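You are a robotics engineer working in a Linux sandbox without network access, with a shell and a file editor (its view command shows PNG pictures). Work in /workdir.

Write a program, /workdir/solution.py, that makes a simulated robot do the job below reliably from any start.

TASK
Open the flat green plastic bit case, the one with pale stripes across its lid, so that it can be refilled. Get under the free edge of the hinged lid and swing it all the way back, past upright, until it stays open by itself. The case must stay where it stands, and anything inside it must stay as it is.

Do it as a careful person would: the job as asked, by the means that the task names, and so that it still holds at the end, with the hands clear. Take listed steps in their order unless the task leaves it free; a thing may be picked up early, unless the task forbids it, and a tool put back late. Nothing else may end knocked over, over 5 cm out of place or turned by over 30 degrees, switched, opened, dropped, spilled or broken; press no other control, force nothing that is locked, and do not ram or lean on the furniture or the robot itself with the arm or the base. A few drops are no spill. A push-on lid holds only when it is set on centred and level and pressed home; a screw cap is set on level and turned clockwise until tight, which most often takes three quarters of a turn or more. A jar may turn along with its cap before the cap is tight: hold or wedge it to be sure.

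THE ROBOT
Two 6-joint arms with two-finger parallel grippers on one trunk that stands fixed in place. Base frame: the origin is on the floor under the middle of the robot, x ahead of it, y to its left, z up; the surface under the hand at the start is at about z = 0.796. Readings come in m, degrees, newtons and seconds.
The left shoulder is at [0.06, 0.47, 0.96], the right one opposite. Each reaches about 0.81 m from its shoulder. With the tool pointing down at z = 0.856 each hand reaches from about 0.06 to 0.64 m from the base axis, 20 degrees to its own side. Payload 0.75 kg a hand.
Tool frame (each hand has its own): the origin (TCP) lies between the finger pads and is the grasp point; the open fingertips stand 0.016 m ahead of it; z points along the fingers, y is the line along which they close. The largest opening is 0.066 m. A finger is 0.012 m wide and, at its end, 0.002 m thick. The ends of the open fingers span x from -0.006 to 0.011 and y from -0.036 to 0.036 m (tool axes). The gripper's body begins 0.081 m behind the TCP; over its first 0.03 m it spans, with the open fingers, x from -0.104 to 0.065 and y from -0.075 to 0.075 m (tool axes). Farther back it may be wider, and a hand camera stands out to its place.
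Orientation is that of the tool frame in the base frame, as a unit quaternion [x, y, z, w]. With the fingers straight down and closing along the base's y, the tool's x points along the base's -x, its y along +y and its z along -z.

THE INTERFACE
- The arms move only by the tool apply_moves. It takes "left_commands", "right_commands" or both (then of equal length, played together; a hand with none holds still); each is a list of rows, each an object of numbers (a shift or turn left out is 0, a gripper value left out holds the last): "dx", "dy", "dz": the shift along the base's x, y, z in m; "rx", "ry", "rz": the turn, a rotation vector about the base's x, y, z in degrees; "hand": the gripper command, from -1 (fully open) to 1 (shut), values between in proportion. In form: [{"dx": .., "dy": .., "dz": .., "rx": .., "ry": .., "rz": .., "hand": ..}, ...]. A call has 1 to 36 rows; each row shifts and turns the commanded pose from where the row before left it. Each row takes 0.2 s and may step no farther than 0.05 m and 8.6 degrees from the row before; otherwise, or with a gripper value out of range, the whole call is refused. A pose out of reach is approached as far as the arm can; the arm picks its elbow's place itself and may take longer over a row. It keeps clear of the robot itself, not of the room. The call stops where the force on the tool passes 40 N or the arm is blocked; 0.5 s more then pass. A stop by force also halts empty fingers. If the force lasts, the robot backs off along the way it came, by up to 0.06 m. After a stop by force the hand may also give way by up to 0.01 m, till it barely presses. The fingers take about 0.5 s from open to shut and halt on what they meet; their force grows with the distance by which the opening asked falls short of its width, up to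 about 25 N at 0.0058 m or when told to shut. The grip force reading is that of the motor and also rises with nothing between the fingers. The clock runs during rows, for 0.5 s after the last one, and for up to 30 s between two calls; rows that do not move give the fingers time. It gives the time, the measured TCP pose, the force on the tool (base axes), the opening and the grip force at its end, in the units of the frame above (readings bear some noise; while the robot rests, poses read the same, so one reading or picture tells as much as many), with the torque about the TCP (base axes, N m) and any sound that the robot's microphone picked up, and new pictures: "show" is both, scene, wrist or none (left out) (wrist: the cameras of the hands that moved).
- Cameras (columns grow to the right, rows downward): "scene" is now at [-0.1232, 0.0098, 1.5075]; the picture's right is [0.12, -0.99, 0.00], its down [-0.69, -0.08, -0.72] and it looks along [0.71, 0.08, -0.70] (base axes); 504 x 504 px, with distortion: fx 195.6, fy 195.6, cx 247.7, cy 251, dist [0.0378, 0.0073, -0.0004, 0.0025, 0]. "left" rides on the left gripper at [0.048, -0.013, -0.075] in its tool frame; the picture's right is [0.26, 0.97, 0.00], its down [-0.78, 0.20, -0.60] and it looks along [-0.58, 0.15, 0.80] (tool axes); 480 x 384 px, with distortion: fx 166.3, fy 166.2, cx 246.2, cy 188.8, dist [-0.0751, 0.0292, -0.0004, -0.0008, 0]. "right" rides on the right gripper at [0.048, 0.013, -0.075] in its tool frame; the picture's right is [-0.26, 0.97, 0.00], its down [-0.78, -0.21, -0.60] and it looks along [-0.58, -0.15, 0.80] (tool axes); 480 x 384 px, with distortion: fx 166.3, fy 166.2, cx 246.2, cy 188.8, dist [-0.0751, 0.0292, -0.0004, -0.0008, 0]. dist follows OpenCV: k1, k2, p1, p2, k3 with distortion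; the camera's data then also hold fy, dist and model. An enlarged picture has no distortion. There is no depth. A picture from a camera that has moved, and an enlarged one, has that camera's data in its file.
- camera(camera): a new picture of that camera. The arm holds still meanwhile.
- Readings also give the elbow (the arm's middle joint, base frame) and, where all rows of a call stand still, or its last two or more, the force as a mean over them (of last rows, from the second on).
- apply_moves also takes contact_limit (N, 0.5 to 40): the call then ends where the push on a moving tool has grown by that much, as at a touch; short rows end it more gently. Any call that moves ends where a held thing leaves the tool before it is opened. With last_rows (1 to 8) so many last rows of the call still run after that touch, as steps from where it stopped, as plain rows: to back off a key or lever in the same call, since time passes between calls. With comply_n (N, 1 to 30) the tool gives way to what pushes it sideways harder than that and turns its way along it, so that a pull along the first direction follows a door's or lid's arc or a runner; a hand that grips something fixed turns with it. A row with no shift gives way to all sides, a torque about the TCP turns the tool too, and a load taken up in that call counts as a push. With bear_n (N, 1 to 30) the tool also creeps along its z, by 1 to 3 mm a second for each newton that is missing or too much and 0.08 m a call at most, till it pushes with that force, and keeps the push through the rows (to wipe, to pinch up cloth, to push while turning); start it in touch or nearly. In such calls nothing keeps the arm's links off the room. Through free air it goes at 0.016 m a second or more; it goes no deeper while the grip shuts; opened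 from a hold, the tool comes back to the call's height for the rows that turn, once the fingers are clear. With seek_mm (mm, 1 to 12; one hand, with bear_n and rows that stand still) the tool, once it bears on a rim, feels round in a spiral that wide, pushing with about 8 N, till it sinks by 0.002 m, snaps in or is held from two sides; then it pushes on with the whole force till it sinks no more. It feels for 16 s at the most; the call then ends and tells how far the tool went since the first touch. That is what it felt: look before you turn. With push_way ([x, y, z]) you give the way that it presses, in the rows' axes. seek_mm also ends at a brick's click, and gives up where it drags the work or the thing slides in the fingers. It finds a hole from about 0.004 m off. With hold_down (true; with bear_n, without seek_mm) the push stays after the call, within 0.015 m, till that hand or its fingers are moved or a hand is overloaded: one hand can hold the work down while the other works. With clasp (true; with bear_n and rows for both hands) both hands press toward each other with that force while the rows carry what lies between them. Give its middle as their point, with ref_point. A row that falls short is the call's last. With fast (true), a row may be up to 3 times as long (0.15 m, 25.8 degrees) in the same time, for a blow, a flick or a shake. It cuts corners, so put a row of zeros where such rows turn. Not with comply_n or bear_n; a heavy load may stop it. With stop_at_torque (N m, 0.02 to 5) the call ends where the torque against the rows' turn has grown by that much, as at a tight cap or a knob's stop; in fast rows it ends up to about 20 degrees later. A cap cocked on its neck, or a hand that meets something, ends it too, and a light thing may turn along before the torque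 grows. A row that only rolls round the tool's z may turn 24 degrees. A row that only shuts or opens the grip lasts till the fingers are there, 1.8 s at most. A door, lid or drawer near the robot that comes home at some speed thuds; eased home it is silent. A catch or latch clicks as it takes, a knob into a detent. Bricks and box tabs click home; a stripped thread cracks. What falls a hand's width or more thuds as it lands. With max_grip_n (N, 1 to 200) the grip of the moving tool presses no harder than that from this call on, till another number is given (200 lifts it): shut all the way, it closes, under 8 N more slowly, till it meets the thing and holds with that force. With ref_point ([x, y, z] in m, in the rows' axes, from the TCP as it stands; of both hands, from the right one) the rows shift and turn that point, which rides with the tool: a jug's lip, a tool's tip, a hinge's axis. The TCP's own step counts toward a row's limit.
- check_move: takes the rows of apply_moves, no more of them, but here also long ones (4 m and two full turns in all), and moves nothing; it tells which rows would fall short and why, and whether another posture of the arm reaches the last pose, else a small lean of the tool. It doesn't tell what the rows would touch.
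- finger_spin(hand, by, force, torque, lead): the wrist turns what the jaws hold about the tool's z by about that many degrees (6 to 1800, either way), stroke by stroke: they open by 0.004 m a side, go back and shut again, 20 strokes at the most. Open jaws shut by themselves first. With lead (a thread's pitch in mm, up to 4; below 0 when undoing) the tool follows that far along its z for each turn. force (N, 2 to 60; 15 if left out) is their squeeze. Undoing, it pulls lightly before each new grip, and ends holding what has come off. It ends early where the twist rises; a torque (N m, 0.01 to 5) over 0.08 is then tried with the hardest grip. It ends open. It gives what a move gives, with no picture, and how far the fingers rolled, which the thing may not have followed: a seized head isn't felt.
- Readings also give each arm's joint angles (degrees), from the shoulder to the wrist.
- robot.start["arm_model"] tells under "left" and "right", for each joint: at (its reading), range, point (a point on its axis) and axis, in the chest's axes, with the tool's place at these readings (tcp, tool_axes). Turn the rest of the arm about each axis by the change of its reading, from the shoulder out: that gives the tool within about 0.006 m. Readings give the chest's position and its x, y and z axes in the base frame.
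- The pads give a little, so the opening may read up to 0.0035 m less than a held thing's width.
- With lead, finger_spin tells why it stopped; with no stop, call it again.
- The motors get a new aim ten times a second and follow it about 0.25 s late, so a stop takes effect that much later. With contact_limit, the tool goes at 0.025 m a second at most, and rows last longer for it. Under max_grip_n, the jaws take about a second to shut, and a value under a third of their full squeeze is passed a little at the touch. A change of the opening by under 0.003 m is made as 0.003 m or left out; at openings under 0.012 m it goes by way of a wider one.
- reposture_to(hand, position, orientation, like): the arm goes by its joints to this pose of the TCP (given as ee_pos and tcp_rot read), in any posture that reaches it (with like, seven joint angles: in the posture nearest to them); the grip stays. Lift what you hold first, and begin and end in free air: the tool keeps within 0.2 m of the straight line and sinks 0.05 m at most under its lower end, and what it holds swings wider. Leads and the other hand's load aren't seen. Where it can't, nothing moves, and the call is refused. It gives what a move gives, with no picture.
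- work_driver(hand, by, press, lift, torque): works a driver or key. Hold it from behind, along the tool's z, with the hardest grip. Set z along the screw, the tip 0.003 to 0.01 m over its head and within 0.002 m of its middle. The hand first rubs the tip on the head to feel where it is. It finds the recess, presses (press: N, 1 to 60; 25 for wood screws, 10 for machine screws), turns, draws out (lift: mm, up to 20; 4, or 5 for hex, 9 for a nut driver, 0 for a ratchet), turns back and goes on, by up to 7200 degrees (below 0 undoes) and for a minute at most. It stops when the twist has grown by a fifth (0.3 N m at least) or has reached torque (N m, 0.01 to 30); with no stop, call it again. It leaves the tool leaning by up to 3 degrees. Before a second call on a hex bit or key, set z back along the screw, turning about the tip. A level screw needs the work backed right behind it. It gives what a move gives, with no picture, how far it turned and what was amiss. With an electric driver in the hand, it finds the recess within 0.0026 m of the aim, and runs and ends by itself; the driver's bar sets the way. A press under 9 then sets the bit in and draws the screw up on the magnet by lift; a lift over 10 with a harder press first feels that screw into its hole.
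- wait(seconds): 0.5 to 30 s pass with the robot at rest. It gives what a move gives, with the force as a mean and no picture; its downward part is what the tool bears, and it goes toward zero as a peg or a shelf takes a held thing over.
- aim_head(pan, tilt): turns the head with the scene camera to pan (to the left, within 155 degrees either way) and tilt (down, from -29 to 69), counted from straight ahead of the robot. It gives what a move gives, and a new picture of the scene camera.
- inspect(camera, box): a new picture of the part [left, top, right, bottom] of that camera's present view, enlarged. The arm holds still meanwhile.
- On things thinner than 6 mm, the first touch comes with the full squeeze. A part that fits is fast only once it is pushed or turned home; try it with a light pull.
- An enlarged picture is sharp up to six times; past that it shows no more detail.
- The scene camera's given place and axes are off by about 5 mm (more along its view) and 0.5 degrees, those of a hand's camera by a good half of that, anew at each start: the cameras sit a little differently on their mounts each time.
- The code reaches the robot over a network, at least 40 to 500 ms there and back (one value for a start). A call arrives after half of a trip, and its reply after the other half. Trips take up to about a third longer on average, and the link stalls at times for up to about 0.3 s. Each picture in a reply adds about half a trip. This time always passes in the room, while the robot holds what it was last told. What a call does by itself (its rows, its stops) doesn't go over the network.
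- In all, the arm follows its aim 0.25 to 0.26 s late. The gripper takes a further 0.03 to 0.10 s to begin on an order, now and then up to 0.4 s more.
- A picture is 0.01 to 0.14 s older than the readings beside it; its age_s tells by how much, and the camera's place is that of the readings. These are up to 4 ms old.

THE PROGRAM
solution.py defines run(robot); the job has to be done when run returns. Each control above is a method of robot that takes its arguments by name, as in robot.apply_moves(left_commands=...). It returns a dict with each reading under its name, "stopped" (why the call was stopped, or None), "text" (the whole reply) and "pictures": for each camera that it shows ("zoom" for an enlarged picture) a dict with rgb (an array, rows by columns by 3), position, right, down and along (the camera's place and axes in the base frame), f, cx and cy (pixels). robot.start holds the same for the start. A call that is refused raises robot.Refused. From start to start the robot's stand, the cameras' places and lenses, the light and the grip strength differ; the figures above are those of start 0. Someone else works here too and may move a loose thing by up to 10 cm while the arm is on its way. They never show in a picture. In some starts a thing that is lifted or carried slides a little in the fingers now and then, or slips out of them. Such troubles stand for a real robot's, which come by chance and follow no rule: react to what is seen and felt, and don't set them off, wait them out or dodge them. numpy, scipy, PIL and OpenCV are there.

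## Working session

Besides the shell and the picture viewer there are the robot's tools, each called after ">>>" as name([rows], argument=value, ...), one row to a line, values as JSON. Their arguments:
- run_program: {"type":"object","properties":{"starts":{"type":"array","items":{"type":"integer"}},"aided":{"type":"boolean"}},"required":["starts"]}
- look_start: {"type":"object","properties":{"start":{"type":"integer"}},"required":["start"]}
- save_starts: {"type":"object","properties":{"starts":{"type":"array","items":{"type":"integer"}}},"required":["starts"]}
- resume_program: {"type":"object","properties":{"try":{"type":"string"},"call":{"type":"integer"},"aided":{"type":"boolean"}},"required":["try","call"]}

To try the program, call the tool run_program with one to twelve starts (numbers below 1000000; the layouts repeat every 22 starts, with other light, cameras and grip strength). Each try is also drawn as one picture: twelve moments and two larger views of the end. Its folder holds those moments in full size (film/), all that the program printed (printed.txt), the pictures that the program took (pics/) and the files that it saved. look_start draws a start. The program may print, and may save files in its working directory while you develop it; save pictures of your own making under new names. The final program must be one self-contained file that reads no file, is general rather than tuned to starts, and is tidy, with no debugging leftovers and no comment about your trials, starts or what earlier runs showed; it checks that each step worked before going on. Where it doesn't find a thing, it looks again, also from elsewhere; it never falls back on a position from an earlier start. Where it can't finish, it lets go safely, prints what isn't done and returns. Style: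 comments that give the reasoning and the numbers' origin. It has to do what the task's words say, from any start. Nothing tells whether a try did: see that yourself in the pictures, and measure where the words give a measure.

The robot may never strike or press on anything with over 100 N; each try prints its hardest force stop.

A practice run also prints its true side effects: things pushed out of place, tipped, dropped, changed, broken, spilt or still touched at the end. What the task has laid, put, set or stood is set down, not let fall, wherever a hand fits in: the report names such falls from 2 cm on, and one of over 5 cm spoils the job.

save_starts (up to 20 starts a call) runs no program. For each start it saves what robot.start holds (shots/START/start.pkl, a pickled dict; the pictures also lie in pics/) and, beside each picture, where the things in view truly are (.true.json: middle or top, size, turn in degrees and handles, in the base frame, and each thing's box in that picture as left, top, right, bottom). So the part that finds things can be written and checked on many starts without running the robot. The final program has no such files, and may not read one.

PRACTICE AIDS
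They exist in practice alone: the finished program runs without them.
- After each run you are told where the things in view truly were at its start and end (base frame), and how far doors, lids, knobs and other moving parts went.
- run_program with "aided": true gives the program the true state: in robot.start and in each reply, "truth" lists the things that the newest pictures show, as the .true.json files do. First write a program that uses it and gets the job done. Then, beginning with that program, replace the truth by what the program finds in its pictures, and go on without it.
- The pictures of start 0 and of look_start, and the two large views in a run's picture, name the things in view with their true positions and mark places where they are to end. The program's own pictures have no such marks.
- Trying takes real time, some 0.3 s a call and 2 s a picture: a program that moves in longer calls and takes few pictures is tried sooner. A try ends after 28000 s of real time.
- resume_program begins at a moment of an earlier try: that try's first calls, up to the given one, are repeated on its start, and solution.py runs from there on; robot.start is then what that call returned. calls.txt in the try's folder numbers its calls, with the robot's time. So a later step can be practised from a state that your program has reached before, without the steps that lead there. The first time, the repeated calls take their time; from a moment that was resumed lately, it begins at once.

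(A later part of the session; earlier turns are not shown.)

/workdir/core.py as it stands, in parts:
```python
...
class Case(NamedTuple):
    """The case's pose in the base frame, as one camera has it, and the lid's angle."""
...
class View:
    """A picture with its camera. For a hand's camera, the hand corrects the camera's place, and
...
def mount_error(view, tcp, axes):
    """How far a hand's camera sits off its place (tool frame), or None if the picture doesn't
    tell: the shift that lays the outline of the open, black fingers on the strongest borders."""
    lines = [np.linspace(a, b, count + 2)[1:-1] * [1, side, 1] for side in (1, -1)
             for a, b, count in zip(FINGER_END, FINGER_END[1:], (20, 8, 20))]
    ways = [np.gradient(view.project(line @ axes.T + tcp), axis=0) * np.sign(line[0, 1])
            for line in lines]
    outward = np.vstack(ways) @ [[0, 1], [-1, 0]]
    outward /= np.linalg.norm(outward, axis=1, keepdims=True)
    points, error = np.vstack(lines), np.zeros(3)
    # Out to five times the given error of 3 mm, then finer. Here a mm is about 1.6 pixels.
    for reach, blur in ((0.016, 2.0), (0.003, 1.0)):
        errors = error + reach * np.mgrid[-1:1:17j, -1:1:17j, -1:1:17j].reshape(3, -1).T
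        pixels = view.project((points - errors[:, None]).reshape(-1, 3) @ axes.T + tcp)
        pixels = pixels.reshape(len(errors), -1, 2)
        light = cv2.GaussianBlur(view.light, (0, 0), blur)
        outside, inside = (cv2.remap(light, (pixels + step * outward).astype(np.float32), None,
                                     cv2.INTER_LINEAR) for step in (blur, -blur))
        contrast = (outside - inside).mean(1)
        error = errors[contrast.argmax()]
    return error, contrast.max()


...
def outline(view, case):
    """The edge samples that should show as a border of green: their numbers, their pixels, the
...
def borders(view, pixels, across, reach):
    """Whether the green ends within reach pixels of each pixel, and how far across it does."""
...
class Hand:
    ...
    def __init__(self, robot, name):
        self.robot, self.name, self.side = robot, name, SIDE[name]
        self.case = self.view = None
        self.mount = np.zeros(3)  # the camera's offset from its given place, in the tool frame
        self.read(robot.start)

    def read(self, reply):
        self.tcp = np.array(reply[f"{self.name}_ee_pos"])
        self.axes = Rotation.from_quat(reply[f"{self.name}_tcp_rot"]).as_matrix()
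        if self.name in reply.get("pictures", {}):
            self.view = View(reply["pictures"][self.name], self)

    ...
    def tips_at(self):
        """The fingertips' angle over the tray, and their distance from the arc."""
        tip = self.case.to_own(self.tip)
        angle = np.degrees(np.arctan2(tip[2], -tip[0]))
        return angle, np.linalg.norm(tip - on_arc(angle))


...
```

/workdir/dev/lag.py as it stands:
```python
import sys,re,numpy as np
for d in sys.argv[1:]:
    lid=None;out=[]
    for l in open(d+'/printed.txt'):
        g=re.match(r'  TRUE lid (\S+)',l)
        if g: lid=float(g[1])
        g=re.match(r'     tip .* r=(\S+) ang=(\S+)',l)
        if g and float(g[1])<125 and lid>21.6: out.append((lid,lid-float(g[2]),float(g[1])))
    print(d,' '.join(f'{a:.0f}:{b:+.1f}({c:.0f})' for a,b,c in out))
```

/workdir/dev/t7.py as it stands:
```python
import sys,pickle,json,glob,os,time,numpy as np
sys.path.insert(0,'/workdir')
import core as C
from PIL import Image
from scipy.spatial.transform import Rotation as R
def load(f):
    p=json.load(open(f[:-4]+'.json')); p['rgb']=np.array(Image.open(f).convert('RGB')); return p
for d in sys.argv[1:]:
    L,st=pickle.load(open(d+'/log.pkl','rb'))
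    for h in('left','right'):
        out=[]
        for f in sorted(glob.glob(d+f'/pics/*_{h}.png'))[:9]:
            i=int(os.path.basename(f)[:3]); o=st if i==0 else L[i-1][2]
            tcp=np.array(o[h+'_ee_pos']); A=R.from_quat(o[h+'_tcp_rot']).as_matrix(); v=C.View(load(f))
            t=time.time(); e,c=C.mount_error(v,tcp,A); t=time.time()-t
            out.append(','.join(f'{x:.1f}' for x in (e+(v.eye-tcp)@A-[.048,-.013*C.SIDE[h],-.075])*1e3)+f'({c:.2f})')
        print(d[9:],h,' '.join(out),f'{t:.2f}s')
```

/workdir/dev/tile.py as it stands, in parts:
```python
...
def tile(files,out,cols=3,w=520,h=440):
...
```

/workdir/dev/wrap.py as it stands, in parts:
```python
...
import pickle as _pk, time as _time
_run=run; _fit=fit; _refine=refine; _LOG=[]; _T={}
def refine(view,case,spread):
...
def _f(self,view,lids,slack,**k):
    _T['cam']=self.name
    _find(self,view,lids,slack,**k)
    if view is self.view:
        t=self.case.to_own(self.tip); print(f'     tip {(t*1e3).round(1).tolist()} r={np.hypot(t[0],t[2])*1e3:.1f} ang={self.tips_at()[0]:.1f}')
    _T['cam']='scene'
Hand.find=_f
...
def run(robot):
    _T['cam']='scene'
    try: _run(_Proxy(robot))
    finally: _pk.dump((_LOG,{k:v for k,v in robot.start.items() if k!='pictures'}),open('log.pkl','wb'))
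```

```bash
cd /workdir && python3 - <<'E'
s=open('dev/t7.py').read()
s=s.replace("        for f in sorted(glob.glob(d+f'/pics/*_{h}.png'))[:9]:\n            i=int(os.path.basename(f)[:3]); o=st if i==0 else L[i-1][2]\n","        O=[st]+[o for n,k,o in L if n=='apply_moves' and h+'_commands' in k and k['show']=='wrist']\n        for f,o in zip(sorted(glob.glob(d+f'/pics/*_{h}.png'))[:8],O):\n")
open('dev/t7.py','w').write(s)
E
python3 dev/t7.py runs/007_start0 runs/008_start*
```

```text
start0 left 1.5,0.7,1.4(0.27) 1.8,0.7,0.8(0.17) 0.06s
start0 right -3.1,-2.2,8.7(0.30) -2.5,-1.6,6.9(0.21) -2.8,-2.0,8.7(0.19) -2.7,-1.6,7.5(0.20) -2.9,-2.1,8.1(0.19) -3.0,-1.9,9.0(0.15) -2.6,-1.7,7.4(0.16) -2.6,-1.6,7.1(0.17) 0.05s
start1 left -0.1,-0.4,4.5(0.29) -0.2,-0.2,5.1(0.25) -0.4,-0.1,5.5(0.20) -0.5,-0.1,5.5(0.18) -0.1,-0.3,4.6(0.17) -0.5,-0.5,4.7(0.15) 0.0,-0.1,4.1(0.14) -0.5,-0.1,4.5(0.13) 0.06s
start1 right 4.5,-1.3,-3.8(0.29) 4.7,-1.5,-4.0(0.18) 0.06s
start16 left 0.6,2.3,3.4(0.21) 1.2,2.4,2.4(0.13) 0.06s
start16 right 7.6,3.4,-3.6(0.35) 7.6,3.6,-4.4(0.24) 7.3,3.4,-2.8(0.19) 7.0,3.2,-2.3(0.14) 7.4,3.4,-3.0(0.14) 7.9,4.0,-5.1(0.13) 7.4,3.8,-3.8(0.12) 7.5,4.0,-4.3(0.10) 0.05s
start17 left 2.5,1.7,0.5(0.28) 2.7,1.9,0.1(0.23) 2.6,2.3,0.6(0.19) 2.6,2.0,0.4(0.19) 2.3,1.9,0.4(0.20) 2.6,2.0,0.4(0.19) 2.2,2.1,1.0(0.17) 2.4,2.0,0.8(0.15) 0.06s
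start17 right -0.3,0.6,1.5(0.28) -0.0,0.6,0.9(0.18) 0.06s
start2 left -1.4,1.2,-1.1(0.28) -1.4,1.3,-1.7(0.19) 0.06s
start2 right 2.9,0.1,-2.1(0.37) 2.7,0.2,-1.8(0.23) 3.0,0.5,-3.1(0.22) 2.7,0.2,-2.5(0.19) 3.0,0.3,-2.8(0.21) 3.0,0.3,-2.6(0.20) 3.0,0.2,-2.8(0.19) 8.8,-2.3,-16.6(0.11) 0.06s
start3 left -1.9,-1.2,3.2(0.24) -1.4,-1.5,2.2(0.25) -1.5,-1.6,2.5(0.23) -1.6,-1.4,2.4(0.24) -1.3,-1.6,2.4(0.23) 0.06s
start3 right -0.1,-1.2,-2.7(0.26) 0.3,-0.9,-4.0(0.20) 0.4,-0.7,-4.5(0.16) 0.1,-1.0,-3.5(0.20) 0.4,-0.7,-4.0(0.16) 0.1,-1.0,-3.6(0.17) 0.3,-0.8,-3.9(0.14) 0.4,-0.8,-4.7(0.15) 0.06s
start7 left 3.3,-0.8,2.1(0.30) 3.6,-0.8,2.0(0.23) 3.2,-0.9,2.3(0.19) 3.5,-0.6,2.3(0.16) 3.7,-1.0,1.7(0.17) 3.3,-1.1,2.2(0.15) 3.5,-0.9,1.9(0.17) 3.5,-0.6,2.1(0.15) 0.06s
start7 right 2.3,0.8,0.8(0.29) 2.5,0.4,-0.1(0.13) 0.06s
```

```bash
cd /workdir && python3 - <<'E'
s=open('core.py').read()
def rep(a,b):
    global s
    assert s.count(a)==1,(s.count(a),a)
    s=s.replace(a,b)
rep('''    """How far a hand's camera sits off its place (tool frame), or None if the picture doesn't
    tell: the shift that lays the outline of the open, black fingers on the strongest borders."""''','''    """How far a hand's camera sits off its given place, in the tool frame: the shift that lays
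    the outline of the open, black fingers on the strongest borders. Also gives their contrast."""''')
rep('''        self.mount = np.zeros(3)  # the camera's offset from its given place, in the tool frame
''','''        # The camera's offset on its mount, from the picture that shows the fingers most clearly.
        # Against the counter their contrast is 0.2 to 0.4; clutter alone gives less than 0.15.
        self.mount, self.contrast = np.zeros(3), 0.15
''')
rep('''            self.view = View(reply["pictures"][self.name], self)''','''            picture = reply["pictures"][self.name]
            mount, contrast = mount_error(View(picture), self.tcp, self.axes)
            if contrast > self.contrast:
                self.mount, self.contrast = mount, contrast
            self.view = View(picture, self)''')
open('core.py','w').write(s)
w=open('dev/wrap.py').read()
w=w.replace("_run=run;","""import builtins as _b
_TR=[]
def print(*a):
    l=' '.join(map(str,a)); _TR.append(l)
    if l.startswith(('Back','Done','Not','While')): _b.print(l)
_run=run;""")
w=w.replace("    finally: _pk.dump(","    finally: open('trace.txt','w').write('\\n'.join(_TR)+'\\n'); _pk.dump(")
w=w.replace("print(f'     tip {(t*1e3).round(1).tolist()} r={np.hypot(t[0],t[2])*1e3:.1f} ang={self.tips_at()[0]:.1f}')","print(f'     tip {(t*1e3).round(1).tolist()} r={np.hypot(t[0],t[2])*1e3:.1f} ang={self.tips_at()[0]:.1f}')\n        if _T.get(self.name)!=self.contrast: _T[self.name]=self.contrast; print('  mount',self.name,(self.mount*1e3).round(1),round(float(self.contrast),2))")
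open('dev/wrap.py','w').write(w)
E
sed -i 's#/printed.txt#/trace.txt#' dev/summ.py dev/lag.py; cat core.py dev/wrap.py > solution.py; python3 -c "import solution"
```

```text
(no output)
```

>>> run_program(starts=[0,3,16,23,11,13,6,19], aided=true)

```text
start 0: the program ran to its end; ended at 72 s after 52 calls; force stops 0; side effects: none; picture: runs/009_start0/film.png
truly, at the start (base frame, m): bit case lid middle [0.404, -0.002, 0.845], turned to 21.3 degrees (shut 0.0, open 100.0); solder spool middle [0.392, 0.013, 0.822], turned -90.0 degrees; green bit case middle [0.4, 0.0, 0.805], turned -90.0 degrees; black test probe middle [0.533, -0.199, 0.802], turned 91.0 degrees; red test probe middle [0.569, -0.214, 0.802], turned 87.0 degrees; soldering iron cord middle [0.573, 0.253, 0.805]; blue rag middle [0.629, 0.23, 0.81], its own corners [[0.66, 0.292, 0.797], [0.744, 0.174, 0.817], [0.642, 0.205, 0.834], [0.525, 0.336, 0.8]], 27% lying open
truly, at the end (base frame, m): bit case lid middle [0.483, -0.002, 0.881], turned to 100.0 degrees (shut 0.0, open 100.0); solder spool middle [0.393, 0.013, 0.822], turned -90.0 degrees; soldering iron cord middle [0.573, 0.253, 0.805]; black test probe middle [0.533, -0.199, 0.802], turned 91.0 degrees; green bit case middle [0.4, 0.0, 0.805], turned -90.0 degrees; red test probe middle [0.569, -0.214, 0.802], turned 87.0 degrees; blue rag middle [0.629, 0.23, 0.81], its own corners [[0.66, 0.292, 0.797], [0.744, 0.174, 0.817], [0.642, 0.205, 0.834], [0.525, 0.336, 0.8]], 27% lying open
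truly, parts that move: bit case lid turns from 0 (shut) to 100 (open) degrees: 21.3 at the start, 21.3 to 100 on the way, 100 at the end
Done: the lid stands open by itself at 100 degrees.

start 3: the program ran to its end; ended at 89 s after 55 calls; force stops 0; side effects: none; picture: runs/009_start3/film.png
truly, at the start (base frame, m): bit case lid middle [0.404, -0.002, 0.845], turned to 21.3 degrees (shut 0.0, open 100.0); solder spool middle [0.392, 0.013, 0.822], turned -90.0 degrees; green bit case middle [0.4, 0.0, 0.805], turned -90.0 degrees; soldering iron cord middle [0.573, 0.253, 0.805]; black test probe middle [0.533, -0.199, 0.802], turned 91.0 degrees; blue rag middle [0.629, 0.23, 0.81], its own corners [[0.66, 0.292, 0.797], [0.744, 0.174, 0.817], [0.642, 0.205, 0.834], [0.525, 0.336, 0.8]], 27% lying open; red test probe middle [0.569, -0.214, 0.802], turned 87.0 degrees
truly, at the end (base frame, m): bit case lid middle [0.483, -0.001, 0.881], turned to 99.6 degrees (shut 0.0, open 100.0); solder spool middle [0.393, 0.013, 0.822], turned -90.0 degrees; black test probe middle [0.533, -0.199, 0.802], turned 91.0 degrees; soldering iron cord middle [0.573, 0.253, 0.805]; green bit case middle [0.4, 0.0, 0.805], turned -90.0 degrees; red test probe middle [0.569, -0.214, 0.802], turned 87.0 degrees; blue rag middle [0.629, 0.23, 0.81], its own corners [[0.66, 0.292, 0.797], [0.744, 0.174, 0.817], [0.642, 0.205, 0.834], [0.525, 0.336, 0.8]], 27% lying open; black test lead middle [0.538, -0.508, 0.799]
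truly, parts that move: bit case lid turns from 0 (shut) to 100 (open) degrees: 21.3 at the start, 21.3 to 99.6 on the way, 99.6 at the end
Done: the lid stands open by itself at 99 degrees.

start 16: the program ran to its end; ended at 84 s after 53 calls; force stops 0; side effects: none; picture: runs/009_start16/film.png
truly, at the start (base frame, m): bit case lid middle [0.354, -0.002, 0.845], turned to 21.3 degrees (shut 0.0, open 100.0); solder spool middle [0.342, 0.013, 0.822], turned -90.0 degrees; green bit case middle [0.35, 0.0, 0.805], turned -90.0 degrees; black test probe middle [0.483, -0.199, 0.802], turned 91.0 degrees; red test probe middle [0.519, -0.214, 0.802], turned 87.0 degrees; soldering iron cord middle [0.523, 0.253, 0.805]; blue rag middle [0.579, 0.23, 0.81], its own corners [[0.61, 0.292, 0.797], [0.694, 0.174, 0.817], [0.592, 0.205, 0.834], [0.475, 0.336, 0.8]], 27% lying open; cream power strip middle [0.659, 0.103, 0.813], turned -147.0 degrees; soldering iron plug middle [0.712, 0.134, 0.823], turned -147.0 degrees
truly, at the end (base frame, m): bit case lid middle [0.433, -0.002, 0.881], turned to 100.0 degrees (shut 0.0, open 100.0); soldering iron cord middle [0.523, 0.253, 0.805]; black test probe middle [0.483, -0.199, 0.802], turned 91.0 degrees; solder spool middle [0.343, 0.013, 0.822], turned -90.0 degrees; red test probe middle [0.519, -0.214, 0.802], turned 87.0 degrees; green bit case middle [0.35, 0.0, 0.805], turned -90.0 degrees; blue rag middle [0.579, 0.23, 0.81], its own corners [[0.61, 0.292, 0.797], [0.694, 0.174, 0.817], [0.592, 0.205, 0.834], [0.475, 0.336, 0.8]], 27% lying open; black test lead middle [0.488, -0.508, 0.799]; blue test lead middle [0.515, -0.513, 0.799]; teal soldering iron middle [0.669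, 0.35, 0.815], turned 0.0 degrees
truly, parts that move: bit case lid turns from 0 (shut) to 100 (open) degrees: 21.3 at the start, 21.3 to 100 on the way, 100 at the end
Done: the lid stands open by itself at 100 degrees.

start 23: the program ran to its end; ended at 79 s after 51 calls; force stops 0; side effects: none; picture: runs/009_start23/film.png
truly, at the start (base frame, m): bit case lid middle [0.354, 0.048, 0.845], turned to 21.3 degrees (shut 0.0, open 100.0); solder spool middle [0.342, 0.063, 0.822], turned -90.0 degrees; green bit case middle [0.35, 0.05, 0.805], turned -90.0 degrees; black test probe middle [0.483, -0.149, 0.802], turned 91.0 degrees; red test probe middle [0.519, -0.164, 0.802], turned 87.0 degrees; soldering iron cord middle [0.523, 0.303, 0.805]; blue rag middle [0.579, 0.28, 0.81], its own corners [[0.61, 0.342, 0.797], [0.695, 0.224, 0.817], [0.592, 0.255, 0.834], [0.476, 0.386, 0.8]], 27% lying open
truly, at the end (base frame, m): bit case lid middle [0.432, 0.048, 0.881], turned to 99.7 degrees (shut 0.0, open 100.0); black test probe middle [0.483, -0.149, 0.802], turned 91.0 degrees; solder spool middle [0.343, 0.063, 0.822], turned -90.0 degrees; red test probe middle [0.519, -0.164, 0.802], turned 87.0 degrees; green bit case middle [0.35, 0.05, 0.805], turned -90.0 degrees; soldering iron cord middle [0.523, 0.303, 0.805]; black test lead middle [0.488, -0.458, 0.799]; blue test lead middle [0.515, -0.463, 0.799]; blue rag middle [0.579, 0.28, 0.81], its own corners [[0.61, 0.342, 0.797], [0.695, 0.224, 0.817], [0.592, 0.255, 0.834], [0.476, 0.386, 0.8]], 27% lying open
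truly, parts that move: bit case lid turns from 0 (shut) to 100 (open) degrees: 21.3 at the start, 21.3 to 99.7 on the way, 99.7 at the end
Done: the lid stands open by itself at 100 degrees.

start 11: the program ran to its end; ended at 83 s after 54 calls; force stops 0; side effects: none; picture: runs/009_start11/film.png
truly, at the start (base frame, m): bit case lid middle [0.354, -0.002, 0.845], turned to 21.3 degrees (shut 0.0, open 100.0); solder spool middle [0.342, 0.013, 0.822], turned -90.0 degrees; green bit case middle [0.35, 0.0, 0.805], turned -90.0 degrees; black test probe middle [0.483, -0.199, 0.802], turned 91.0 degrees; red test probe middle [0.519, -0.214, 0.802], turned 87.0 degrees; soldering iron cord middle [0.523, 0.253, 0.805]; blue rag middle [0.579, 0.23, 0.81], its own corners [[0.61, 0.292, 0.797], [0.694, 0.174, 0.817], [0.592, 0.205, 0.834], [0.475, 0.336, 0.8]], 27% lying open; cream power strip middle [0.659, 0.103, 0.813], turned -147.0 degrees; teal soldering iron middle [0.669, 0.35, 0.815], turned 0.0 degrees; soldering iron plug middle [0.712, 0.134, 0.823], turned -147.0 degrees
truly, at the end (base frame, m): bit case lid middle [0.433, -0.002, 0.881], turned to 100.0 degrees (shut 0.0, open 100.0); black test probe middle [0.483, -0.199, 0.802], turned 91.0 degrees; soldering iron cord middle [0.523, 0.253, 0.805]; red test probe middle [0.519, -0.214, 0.802], turned 87.0 degrees; solder spool middle [0.343, 0.013, 0.822], turned -90.0 degrees; green bit case middle [0.35, 0.0, 0.805], turned -90.0 degrees; blue rag middle [0.579, 0.23, 0.81], its own corners [[0.61, 0.292, 0.797], [0.694, 0.174, 0.817], [0.592, 0.205, 0.834], [0.475, 0.336, 0.8]], 27% lying open; black test lead middle [0.488, -0.508, 0.799]; blue test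 lead middle [0.515, -0.513, 0.799]; teal soldering iron middle [0.669, 0.35, 0.815], turned 0.0 degrees
truly, parts that move: bit case lid turns from 0 (shut) to 100 (open) degrees: 21.3 at the start, 21.3 to 100 on the way, 100 at the end
Done: the lid stands open by itself at 100 degrees.

start 13: the program ran to its end; ended at 101 s after 55 calls; force stops 0; side effects: none; picture: runs/009_start13/film.png
truly, at the start (base frame, m): bit case lid middle [0.354, 0.048, 0.845], turned to 21.3 degrees (shut 0.0, open 100.0); solder spool middle [0.342, 0.063, 0.822], turned -90.0 degrees; green bit case middle [0.35, 0.05, 0.805], turned -90.0 degrees; black test probe middle [0.483, -0.149, 0.802], turned 91.0 degrees; red test probe middle [0.519, -0.164, 0.802], turned 87.0 degrees; soldering iron cord middle [0.523, 0.303, 0.805]; blue rag middle [0.579, 0.28, 0.81], its own corners [[0.61, 0.342, 0.797], [0.694, 0.224, 0.817], [0.592, 0.255, 0.834], [0.475, 0.386, 0.8]], 27% lying open
truly, at the end (base frame, m): bit case lid middle [0.433, 0.048, 0.881], turned to 100.0 degrees (shut 0.0, open 100.0); solder spool middle [0.343, 0.063, 0.822], turned -90.0 degrees; black test probe middle [0.483, -0.149, 0.802], turned 91.0 degrees; green bit case middle [0.35, 0.05, 0.805], turned -90.0 degrees; red test probe middle [0.519, -0.164, 0.802], turned 87.0 degrees; soldering iron cord middle [0.523, 0.303, 0.805]; black test lead middle [0.488, -0.458, 0.799]; blue test lead middle [0.515, -0.463, 0.799]; blue rag middle [0.579, 0.28, 0.81], its own corners [[0.61, 0.342, 0.797], [0.694, 0.224, 0.817], [0.592, 0.255, 0.834], [0.475, 0.386, 0.8]], 27% lying open
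truly, parts that move: bit case lid turns from 0 (shut) to 100 (open) degrees: 21.3 at the start, 21.3 to 100 on the way, 100 at the end
Done: the lid stands open by itself at 100 degrees.

start 6: the program ran to its end; ended at 89 s after 55 calls; force stops 0; side effects: none; picture: runs/009_start6/film.png
truly, at the start (base frame, m): bit case lid middle [0.404, -0.002, 0.845], turned to 21.3 degrees (shut 0.0, open 100.0); solder spool middle [0.392, 0.013, 0.822], turned -90.0 degrees; green bit case middle [0.4, 0.0, 0.805], turned -90.0 degrees; black test probe middle [0.533, -0.199, 0.802], turned 91.0 degrees; red test probe middle [0.569, -0.214, 0.802], turned 87.0 degrees; soldering iron cord middle [0.573, 0.253, 0.805]; blue rag middle [0.629, 0.23, 0.81], its own corners [[0.66, 0.292, 0.797], [0.744, 0.174, 0.817], [0.642, 0.205, 0.834], [0.525, 0.336, 0.8]], 27% lying open; cream power strip middle [0.709, 0.103, 0.813], turned -147.0 degrees
truly, at the end (base frame, m): bit case lid middle [0.483, -0.002, 0.881], turned to 99.9 degrees (shut 0.0, open 100.0); solder spool middle [0.393, 0.013, 0.822], turned -90.0 degrees; black test probe middle [0.533, -0.199, 0.802], turned 91.0 degrees; soldering iron cord middle [0.573, 0.253, 0.805]; green bit case middle [0.4, 0.0, 0.805], turned -90.0 degrees; red test probe middle [0.569, -0.214, 0.802], turned 87.0 degrees; blue rag middle [0.629, 0.23, 0.81], its own corners [[0.66, 0.292, 0.797], [0.744, 0.174, 0.817], [0.642, 0.205, 0.834], [0.525, 0.336, 0.8]], 27% lying open; black test lead middle [0.538, -0.508, 0.799]
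truly, parts that move: bit case lid turns from 0 (shut) to 100 (open) degrees: 21.3 at the start, 21.3 to 99.9 on the way, 99.9 at the end
Done: the lid stands open by itself at 100 degrees.

start 19: the program ran to its end; ended at 93 s after 57 calls; force stops 0; side effects: none; picture: runs/009_start19/film.png
truly, at the start (base frame, m): bit case lid middle [0.354, -0.002, 0.845], turned to 21.3 degrees (shut 0.0, open 100.0); solder spool middle [0.342, 0.013, 0.822], turned -90.0 degrees; green bit case middle [0.35, 0.0, 0.805], turned -90.0 degrees; soldering iron cord middle [0.523, 0.253, 0.805]; black test probe middle [0.483, -0.199, 0.802], turned 91.0 degrees; blue rag middle [0.579, 0.23, 0.81], its own corners [[0.61, 0.292, 0.797], [0.694, 0.174, 0.817], [0.592, 0.205, 0.834], [0.475, 0.336, 0.8]], 27% lying open; red test probe middle [0.519, -0.214, 0.802], turned 87.0 degrees; cream power strip middle [0.659, 0.103, 0.813], turned -147.0 degrees; soldering iron plug middle [0.712, 0.134, 0.823], turned -147.0 degrees; teal soldering iron middle [0.669, 0.35, 0.815], turned 0.0 degrees
truly, at the end (base frame, m): bit case lid middle [0.433, -0.002, 0.881], turned to 100.0 degrees (shut 0.0, open 100.0); black test probe middle [0.483, -0.199, 0.802], turned 91.0 degrees; soldering iron cord middle [0.523, 0.253, 0.805]; red test probe middle [0.519, -0.214, 0.802], turned 87.0 degrees; solder spool middle [0.343, 0.013, 0.822], turned -90.0 degrees; green bit case middle [0.35, 0.0, 0.805], turned -90.0 degrees; blue rag middle [0.579, 0.23, 0.81], its own corners [[0.61, 0.292, 0.797], [0.694, 0.174, 0.817], [0.592, 0.205, 0.834], [0.475, 0.336, 0.8]], 27% lying open; black test lead middle [0.488, -0.508, 0.799]; blue test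 lead middle [0.515, -0.513, 0.799]; teal soldering iron middle [0.669, 0.35, 0.815], turned 0.0 degrees
truly, parts that move: bit case lid turns from 0 (shut) to 100 (open) degrees: 21.3 at the start, 21.3 to 100 on the way, 100 at the end
Done: the lid stands open by itself at 100 degrees.
```

```bash
cd /workdir && python3 dev/summ.py runs/009_start*; python3 dev/lag.py runs/009_start*; grep -h mount runs/009_start*/trace.txt | tr '\n' ';'
```

```text
009_start0: lid 100.0 case0 [0.4 0. ] d [0. 0.] yaw 0 tiltmax 0 spool [1. 0.] scene:0.97 left:0.67 right:0.59 r 100-112 y 2 F 22 moves 27 est 99.8
009_start11: lid 100.0 case0 [0.35 0.  ] d [0. 0.] yaw 0 tiltmax 0 spool [1. 0.] scene:0.93 left:0.67 right:0.62 r 97-113 y 4 F 20 moves 28 est 99.9
009_start13: lid 100.0 case0 [0.35 0.05] d [0. 0.] yaw 0 tiltmax 0 spool [1. 0.] scene:0.86 right:0.70 left:0.63 r 97-112 y 3 F 18 moves 29 est 100.1
009_start16: lid 100.0 case0 [0.35 0.  ] d [0. 0.] yaw 0 tiltmax 0 spool [1. 0.] scene:0.97 left:0.70 right:0.65 r 97-111 y 3 F 19 moves 27 est 99.9
009_start19: lid 100.0 case0 [0.35 0.  ] d [0. 0.] yaw 0 tiltmax 0 spool [1. 0.] scene:0.97 left:0.68 right:0.62 r 98-111 y 5 F 23 moves 32 est 99.8
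009_start23: lid 99.7 case0 [0.35 0.05] d [0. 0.] yaw 0 tiltmax 0 spool [1. 0.] scene:0.96 right:0.68 left:0.62 r 99-112 y 4 F 19 moves 26 est 99.7
009_start3: lid 99.6 case0 [0.4 0. ] d [0. 0.] yaw 0 tiltmax 0 spool [1. 0.] scene:0.98 left:0.71 right:0.52 r 98-111 y 5 F 22 moves 31 est 99.5
009_start6: lid 99.9 case0 [0.4 0. ] d [0. 0.] yaw 0 tiltmax 0 spool [1. 0.] scene:0.97 left:0.68 right:0.59 r 98-113 y 2 F 22 moves 29 est 99.9
runs/009_start0 22:+10.3(109) 26:+7.8(112) 33:+7.3(108) 38:+5.8(108) 44:+4.7(106) 50:+3.5(105) 54:+2.3(102) 61:+1.1(103) 66:+0.4(102) 72:-0.2(105) 76:-0.9(107) 78:-1.5(107) 79:-2.3(100) 86:-2.2(102) 93:-2.4(102) 99:-2.7(100)
runs/009_start11 22:+9.1(109) 26:+6.8(113) 32:+6.5(109) 38:+6.0(105) 43:+4.5(104) 49:+3.3(104) 54:+2.0(102) 60:+0.9(100) 66:+0.0(101) 73:-1.2(103) 77:-2.4(104) 82:-1.6(108) 83:-2.4(102) 89:-2.6(97) 96:-3.0(101) 99:-3.1(100)
runs/009_start13 22:+8.7(110) 27:+6.9(112) 33:+6.1(109) 39:+5.1(107) 44:+4.1(106) 50:+3.0(104) 55:+1.6(102) 61:+0.5(101) 67:-0.5(100) 72:-2.4(100) 79:-2.3(104) 83:-2.2(105) 86:-2.4(107) 88:-2.3(108) 90:-2.5(102) 96:-3.0(97) 99:-2.7(98)
runs/009_start16 25:+6.8(111) 32:+6.0(110) 38:+4.6(109) 43:+3.7(105) 48:+2.4(104) 54:+0.8(103) 58:+0.2(99) 63:-0.7(100) 71:-1.7(102) 76:-2.1(104) 80:-2.1(104) 85:-2.1(106) 87:-2.3(108) 88:-2.5(102) 95:-2.8(97) 99:-3.1(98)
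runs/009_start19 23:+10.7(108) 24:+10.8(109) 27:+10.1(109) 32:+8.5(108) 38:+7.0(107) 44:+5.2(106) 50:+4.8(104) 56:+2.9(102) 62:+1.9(101) 69:+0.9(101) 75:-0.1(104) 79:-0.8(102) 85:-0.8(106) 86:-1.0(100) 94:-1.0(98) 98:-1.3(98)
runs/009_start23 23:+9.7(109) 27:+7.2(112) 33:+6.9(108) 39:+5.4(107) 45:+4.7(102) 50:+3.4(104) 54:+2.0(102) 61:+0.4(100) 67:-0.8(99) 73:-1.4(101) 80:-1.7(107) 82:-2.0(108) 83:-2.6(103) 88:-2.9(101) 92:-3.2(101) 98:-3.4(99)
runs/009_start3 22:+12.3(107) 24:+11.6(108) 27:+10.0(109) 32:+8.1(109) 38:+6.7(107) 44:+6.2(106) 50:+4.7(103) 55:+3.1(102) 62:+2.0(102) 69:+0.9(106) 71:+0.2(106) 73:-0.3(105) 75:-1.2(98) 82:-0.7(100) 89:-1.2(100) 96:-1.3(100)
runs/009_start6 25:+8.0(113) 29:+7.8(110) 36:+6.7(108) 41:+5.3(107) 47:+4.7(104) 52:+3.3(103) 58:+1.8(102) 65:+1.2(104) 69:+0.2(104) 73:-0.3(105) 76:-0.5(106) 78:-1.3(104) 80:-1.3(98) 87:-1.5(99) 94:-1.7(101) 99:-2.1(101)
  mount left [ 2.  -0.4  1.2] 0.27;  mount right [-3.6 -1.2  8.9] 0.3;  mount left [-1.2  0.   2.5] 0.27;  mount right [-2.4 -1.6  7.2] 0.32;  mount right [ 2.8  2.  -1.9] 0.31;  mount left [-1.2  0.9  6.5] 0.28;  mount left [0.  1.6 3.3] 0.21;  mount right [ 8.8  4.  -5.1] 0.35;  mount left [-1.1 -2.   0.3] 0.26;  mount right [ 2.8  1.6 -6.4] 0.26;  mount right [7.6 0.4 0.8] 0.36;  mount left [-0.4 -1.6 -2. ] 0.29;  mount left [-2.  -1.6  2.4] 0.24;  mount right [-0.8 -0.4 -2.9] 0.26;  mount left [-0.4  0.8  5.1] 0.26;  mount right [1.6 3.3 3.9] 0.31;
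```

View /workdir/runs/009_start16/film.png

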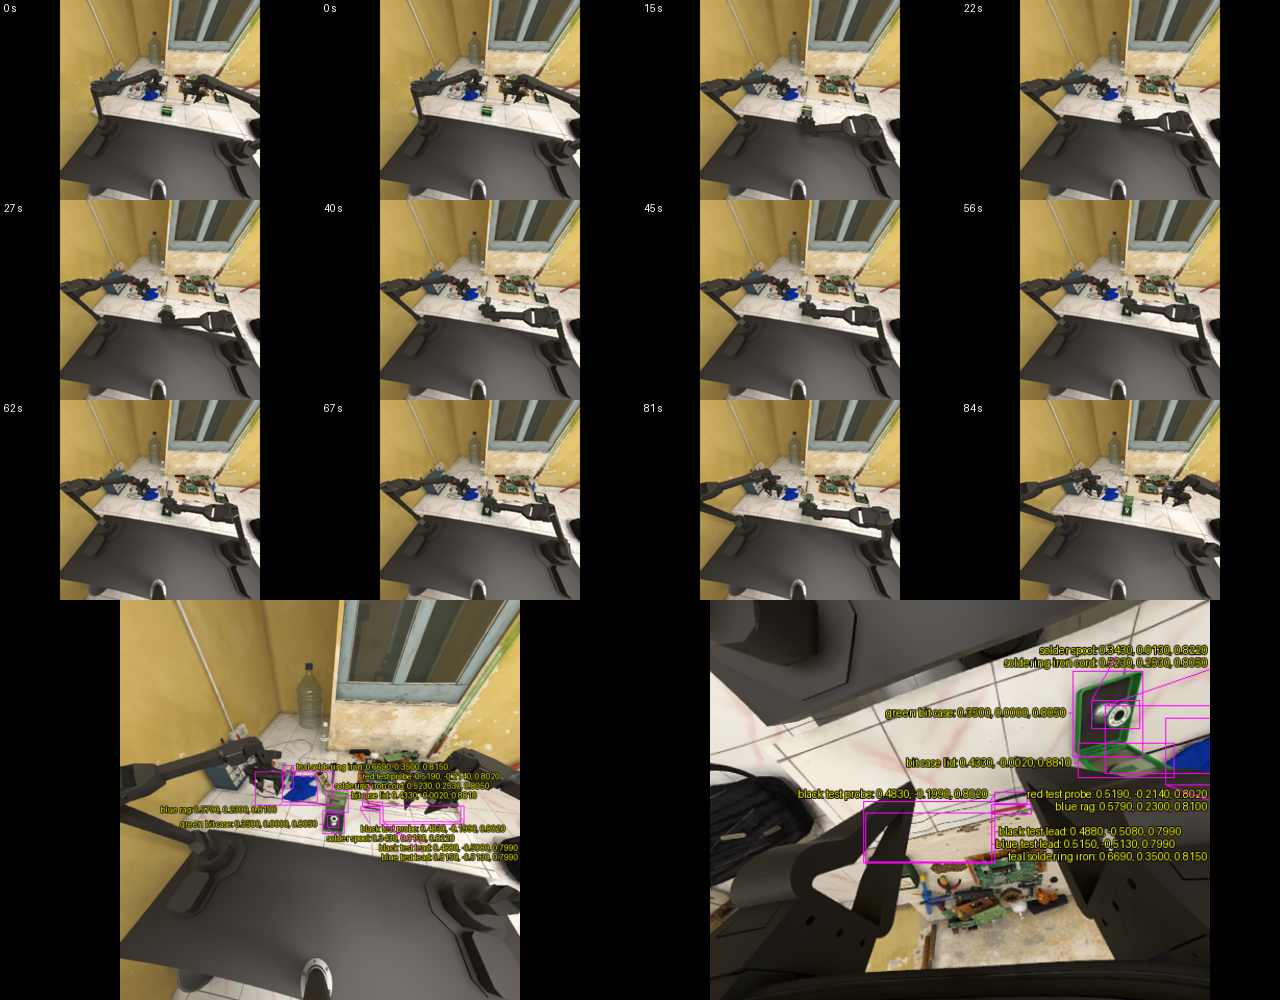

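```bash
cd /workdir && cat > dev/data.py <<'E'
import sys,pickle,json,glob,os,re,numpy as np,cv2,types
sys.path.insert(0,'/workdir'); sys.path.insert(0,'/workdir/dev')
import core as C
from PIL import Image
from scipy.spatial.transform import Rotation as R
def load(f):
    p=json.load(open(f[:-4]+'.json')); p['rgb']=np.array(Image.open(f).convert('RGB')); return p
def shots(d):
    """(file, hand-namespace, fitted case, match) for each hand picture after a move"""
    L,st=pickle.load(open(d+'/log.pkl','rb')); T=open(d+'/trace.txt').read().split('\n'); out=[]
    for h in('left','right'):
        mv=[i for i,l in enumerate(T) if l.startswith('move '+h)]
        E=[(k,o) for n,k,o in L if n=='apply_moves' and h+'_commands' in k]
        E=[(i,o) for i,(k,o) in zip(mv,E) if k['show']=='wrist']
        m=[l for l in T if l.startswith('  mount '+h)]
        mount=np.array([float(x) for x in re.findall(r'-?\d+\.\d*',m[0])][:3])/1e3
        for f,(i,o) in zip(sorted(glob.glob(d+f'/pics/*_{h}.png'))[1:],E):
            for l in T[i+1:]:
                if l.startswith('move'): break
                g=re.match(r'  fit '+h+r' m=\[(.*?)\] H=(\[.*?\]) r=(\[.*?\]) lid=(\S+)',l)
                if g:
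                    hd=types.SimpleNamespace(name=h,tcp=np.array(o[h+'_ee_pos']),axes=R.from_quat(o[h+'_tcp_rot']).as_matrix(),mount=mount)
                    out.append((f,hd,C.Case(R.from_rotvec(eval(g[3]),degrees=True).as_matrix(),np.array(eval(g[2]))/1e3,float(g[4])),max(eval('['+g[1]+']')))); break
    return out
def draw(p,v,c,k=3):
    im=cv2.resize(p['rgb'],None,fx=k,fy=k,interpolation=cv2.INTER_CUBIC)
    w,px,ac,wt=C.outline(v,c); f,o=C.borders(v,px,ac,3); g=f&(np.abs(o)<1.5)
    for q,a,b in zip(px,g,f): cv2.circle(im,tuple(np.round((q+.5)*k-.5).astype(int).tolist()),2,(255,0,255) if a else ((0,255,255) if b else (255,160,0)),-1)
    lo=np.maximum(px.min(0)-15,0).astype(int)*k; hi=(px.max(0)+15).astype(int)*k
    return im[lo[1]:hi[1],lo[0]:hi[0]]
if __name__=='__main__':
    from tile import tile
    T=[]
    for d in sys.argv[1:]:
        S=shots(d); print(d,[s[3] for s in S])
        for f,hd,c,m in sorted(S,key=lambda s:s[3])[:3]:
            p=load(f); T.append(draw(p,C.View(p,hd),c,4)); print(f,m,c.lid)
    tile(T,'dev/o2.png',3,620,560)
E
python3 dev/data.py runs/009_start3 runs/009_start6
```

```text
runs/009_start3 [0.8, 0.96, 0.67, 0.73, 0.74, 0.71, 0.69, 0.66, 0.68, 0.62, 0.62, 0.6, 0.57, 0.61, 0.59, 0.52, 0.71, 0.81, 0.88, 0.88, 0.93, 0.88, 0.9, 0.89, 0.84, 0.83, 0.79]
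runs/009_start3/pics/031_right.png 0.52 38.7
runs/009_start3/pics/023_right.png 0.57 23.9
runs/009_start3/pics/028_right.png 0.59 32.5
runs/009_start6 [0.84, 0.95, 0.64, 0.64, 0.63, 0.61, 0.6, 0.59, 0.61, 0.65, 0.63, 0.59, 0.62, 0.79, 0.83, 0.91, 0.9, 0.9, 0.95, 0.88, 0.92, 0.9, 0.82, 0.76, 0.82]
runs/009_start6/pics/016_right.png 0.59 21.2
runs/009_start6/pics/026_right.png 0.59 36.0
runs/009_start6/pics/013_right.png 0.6 21.5
```

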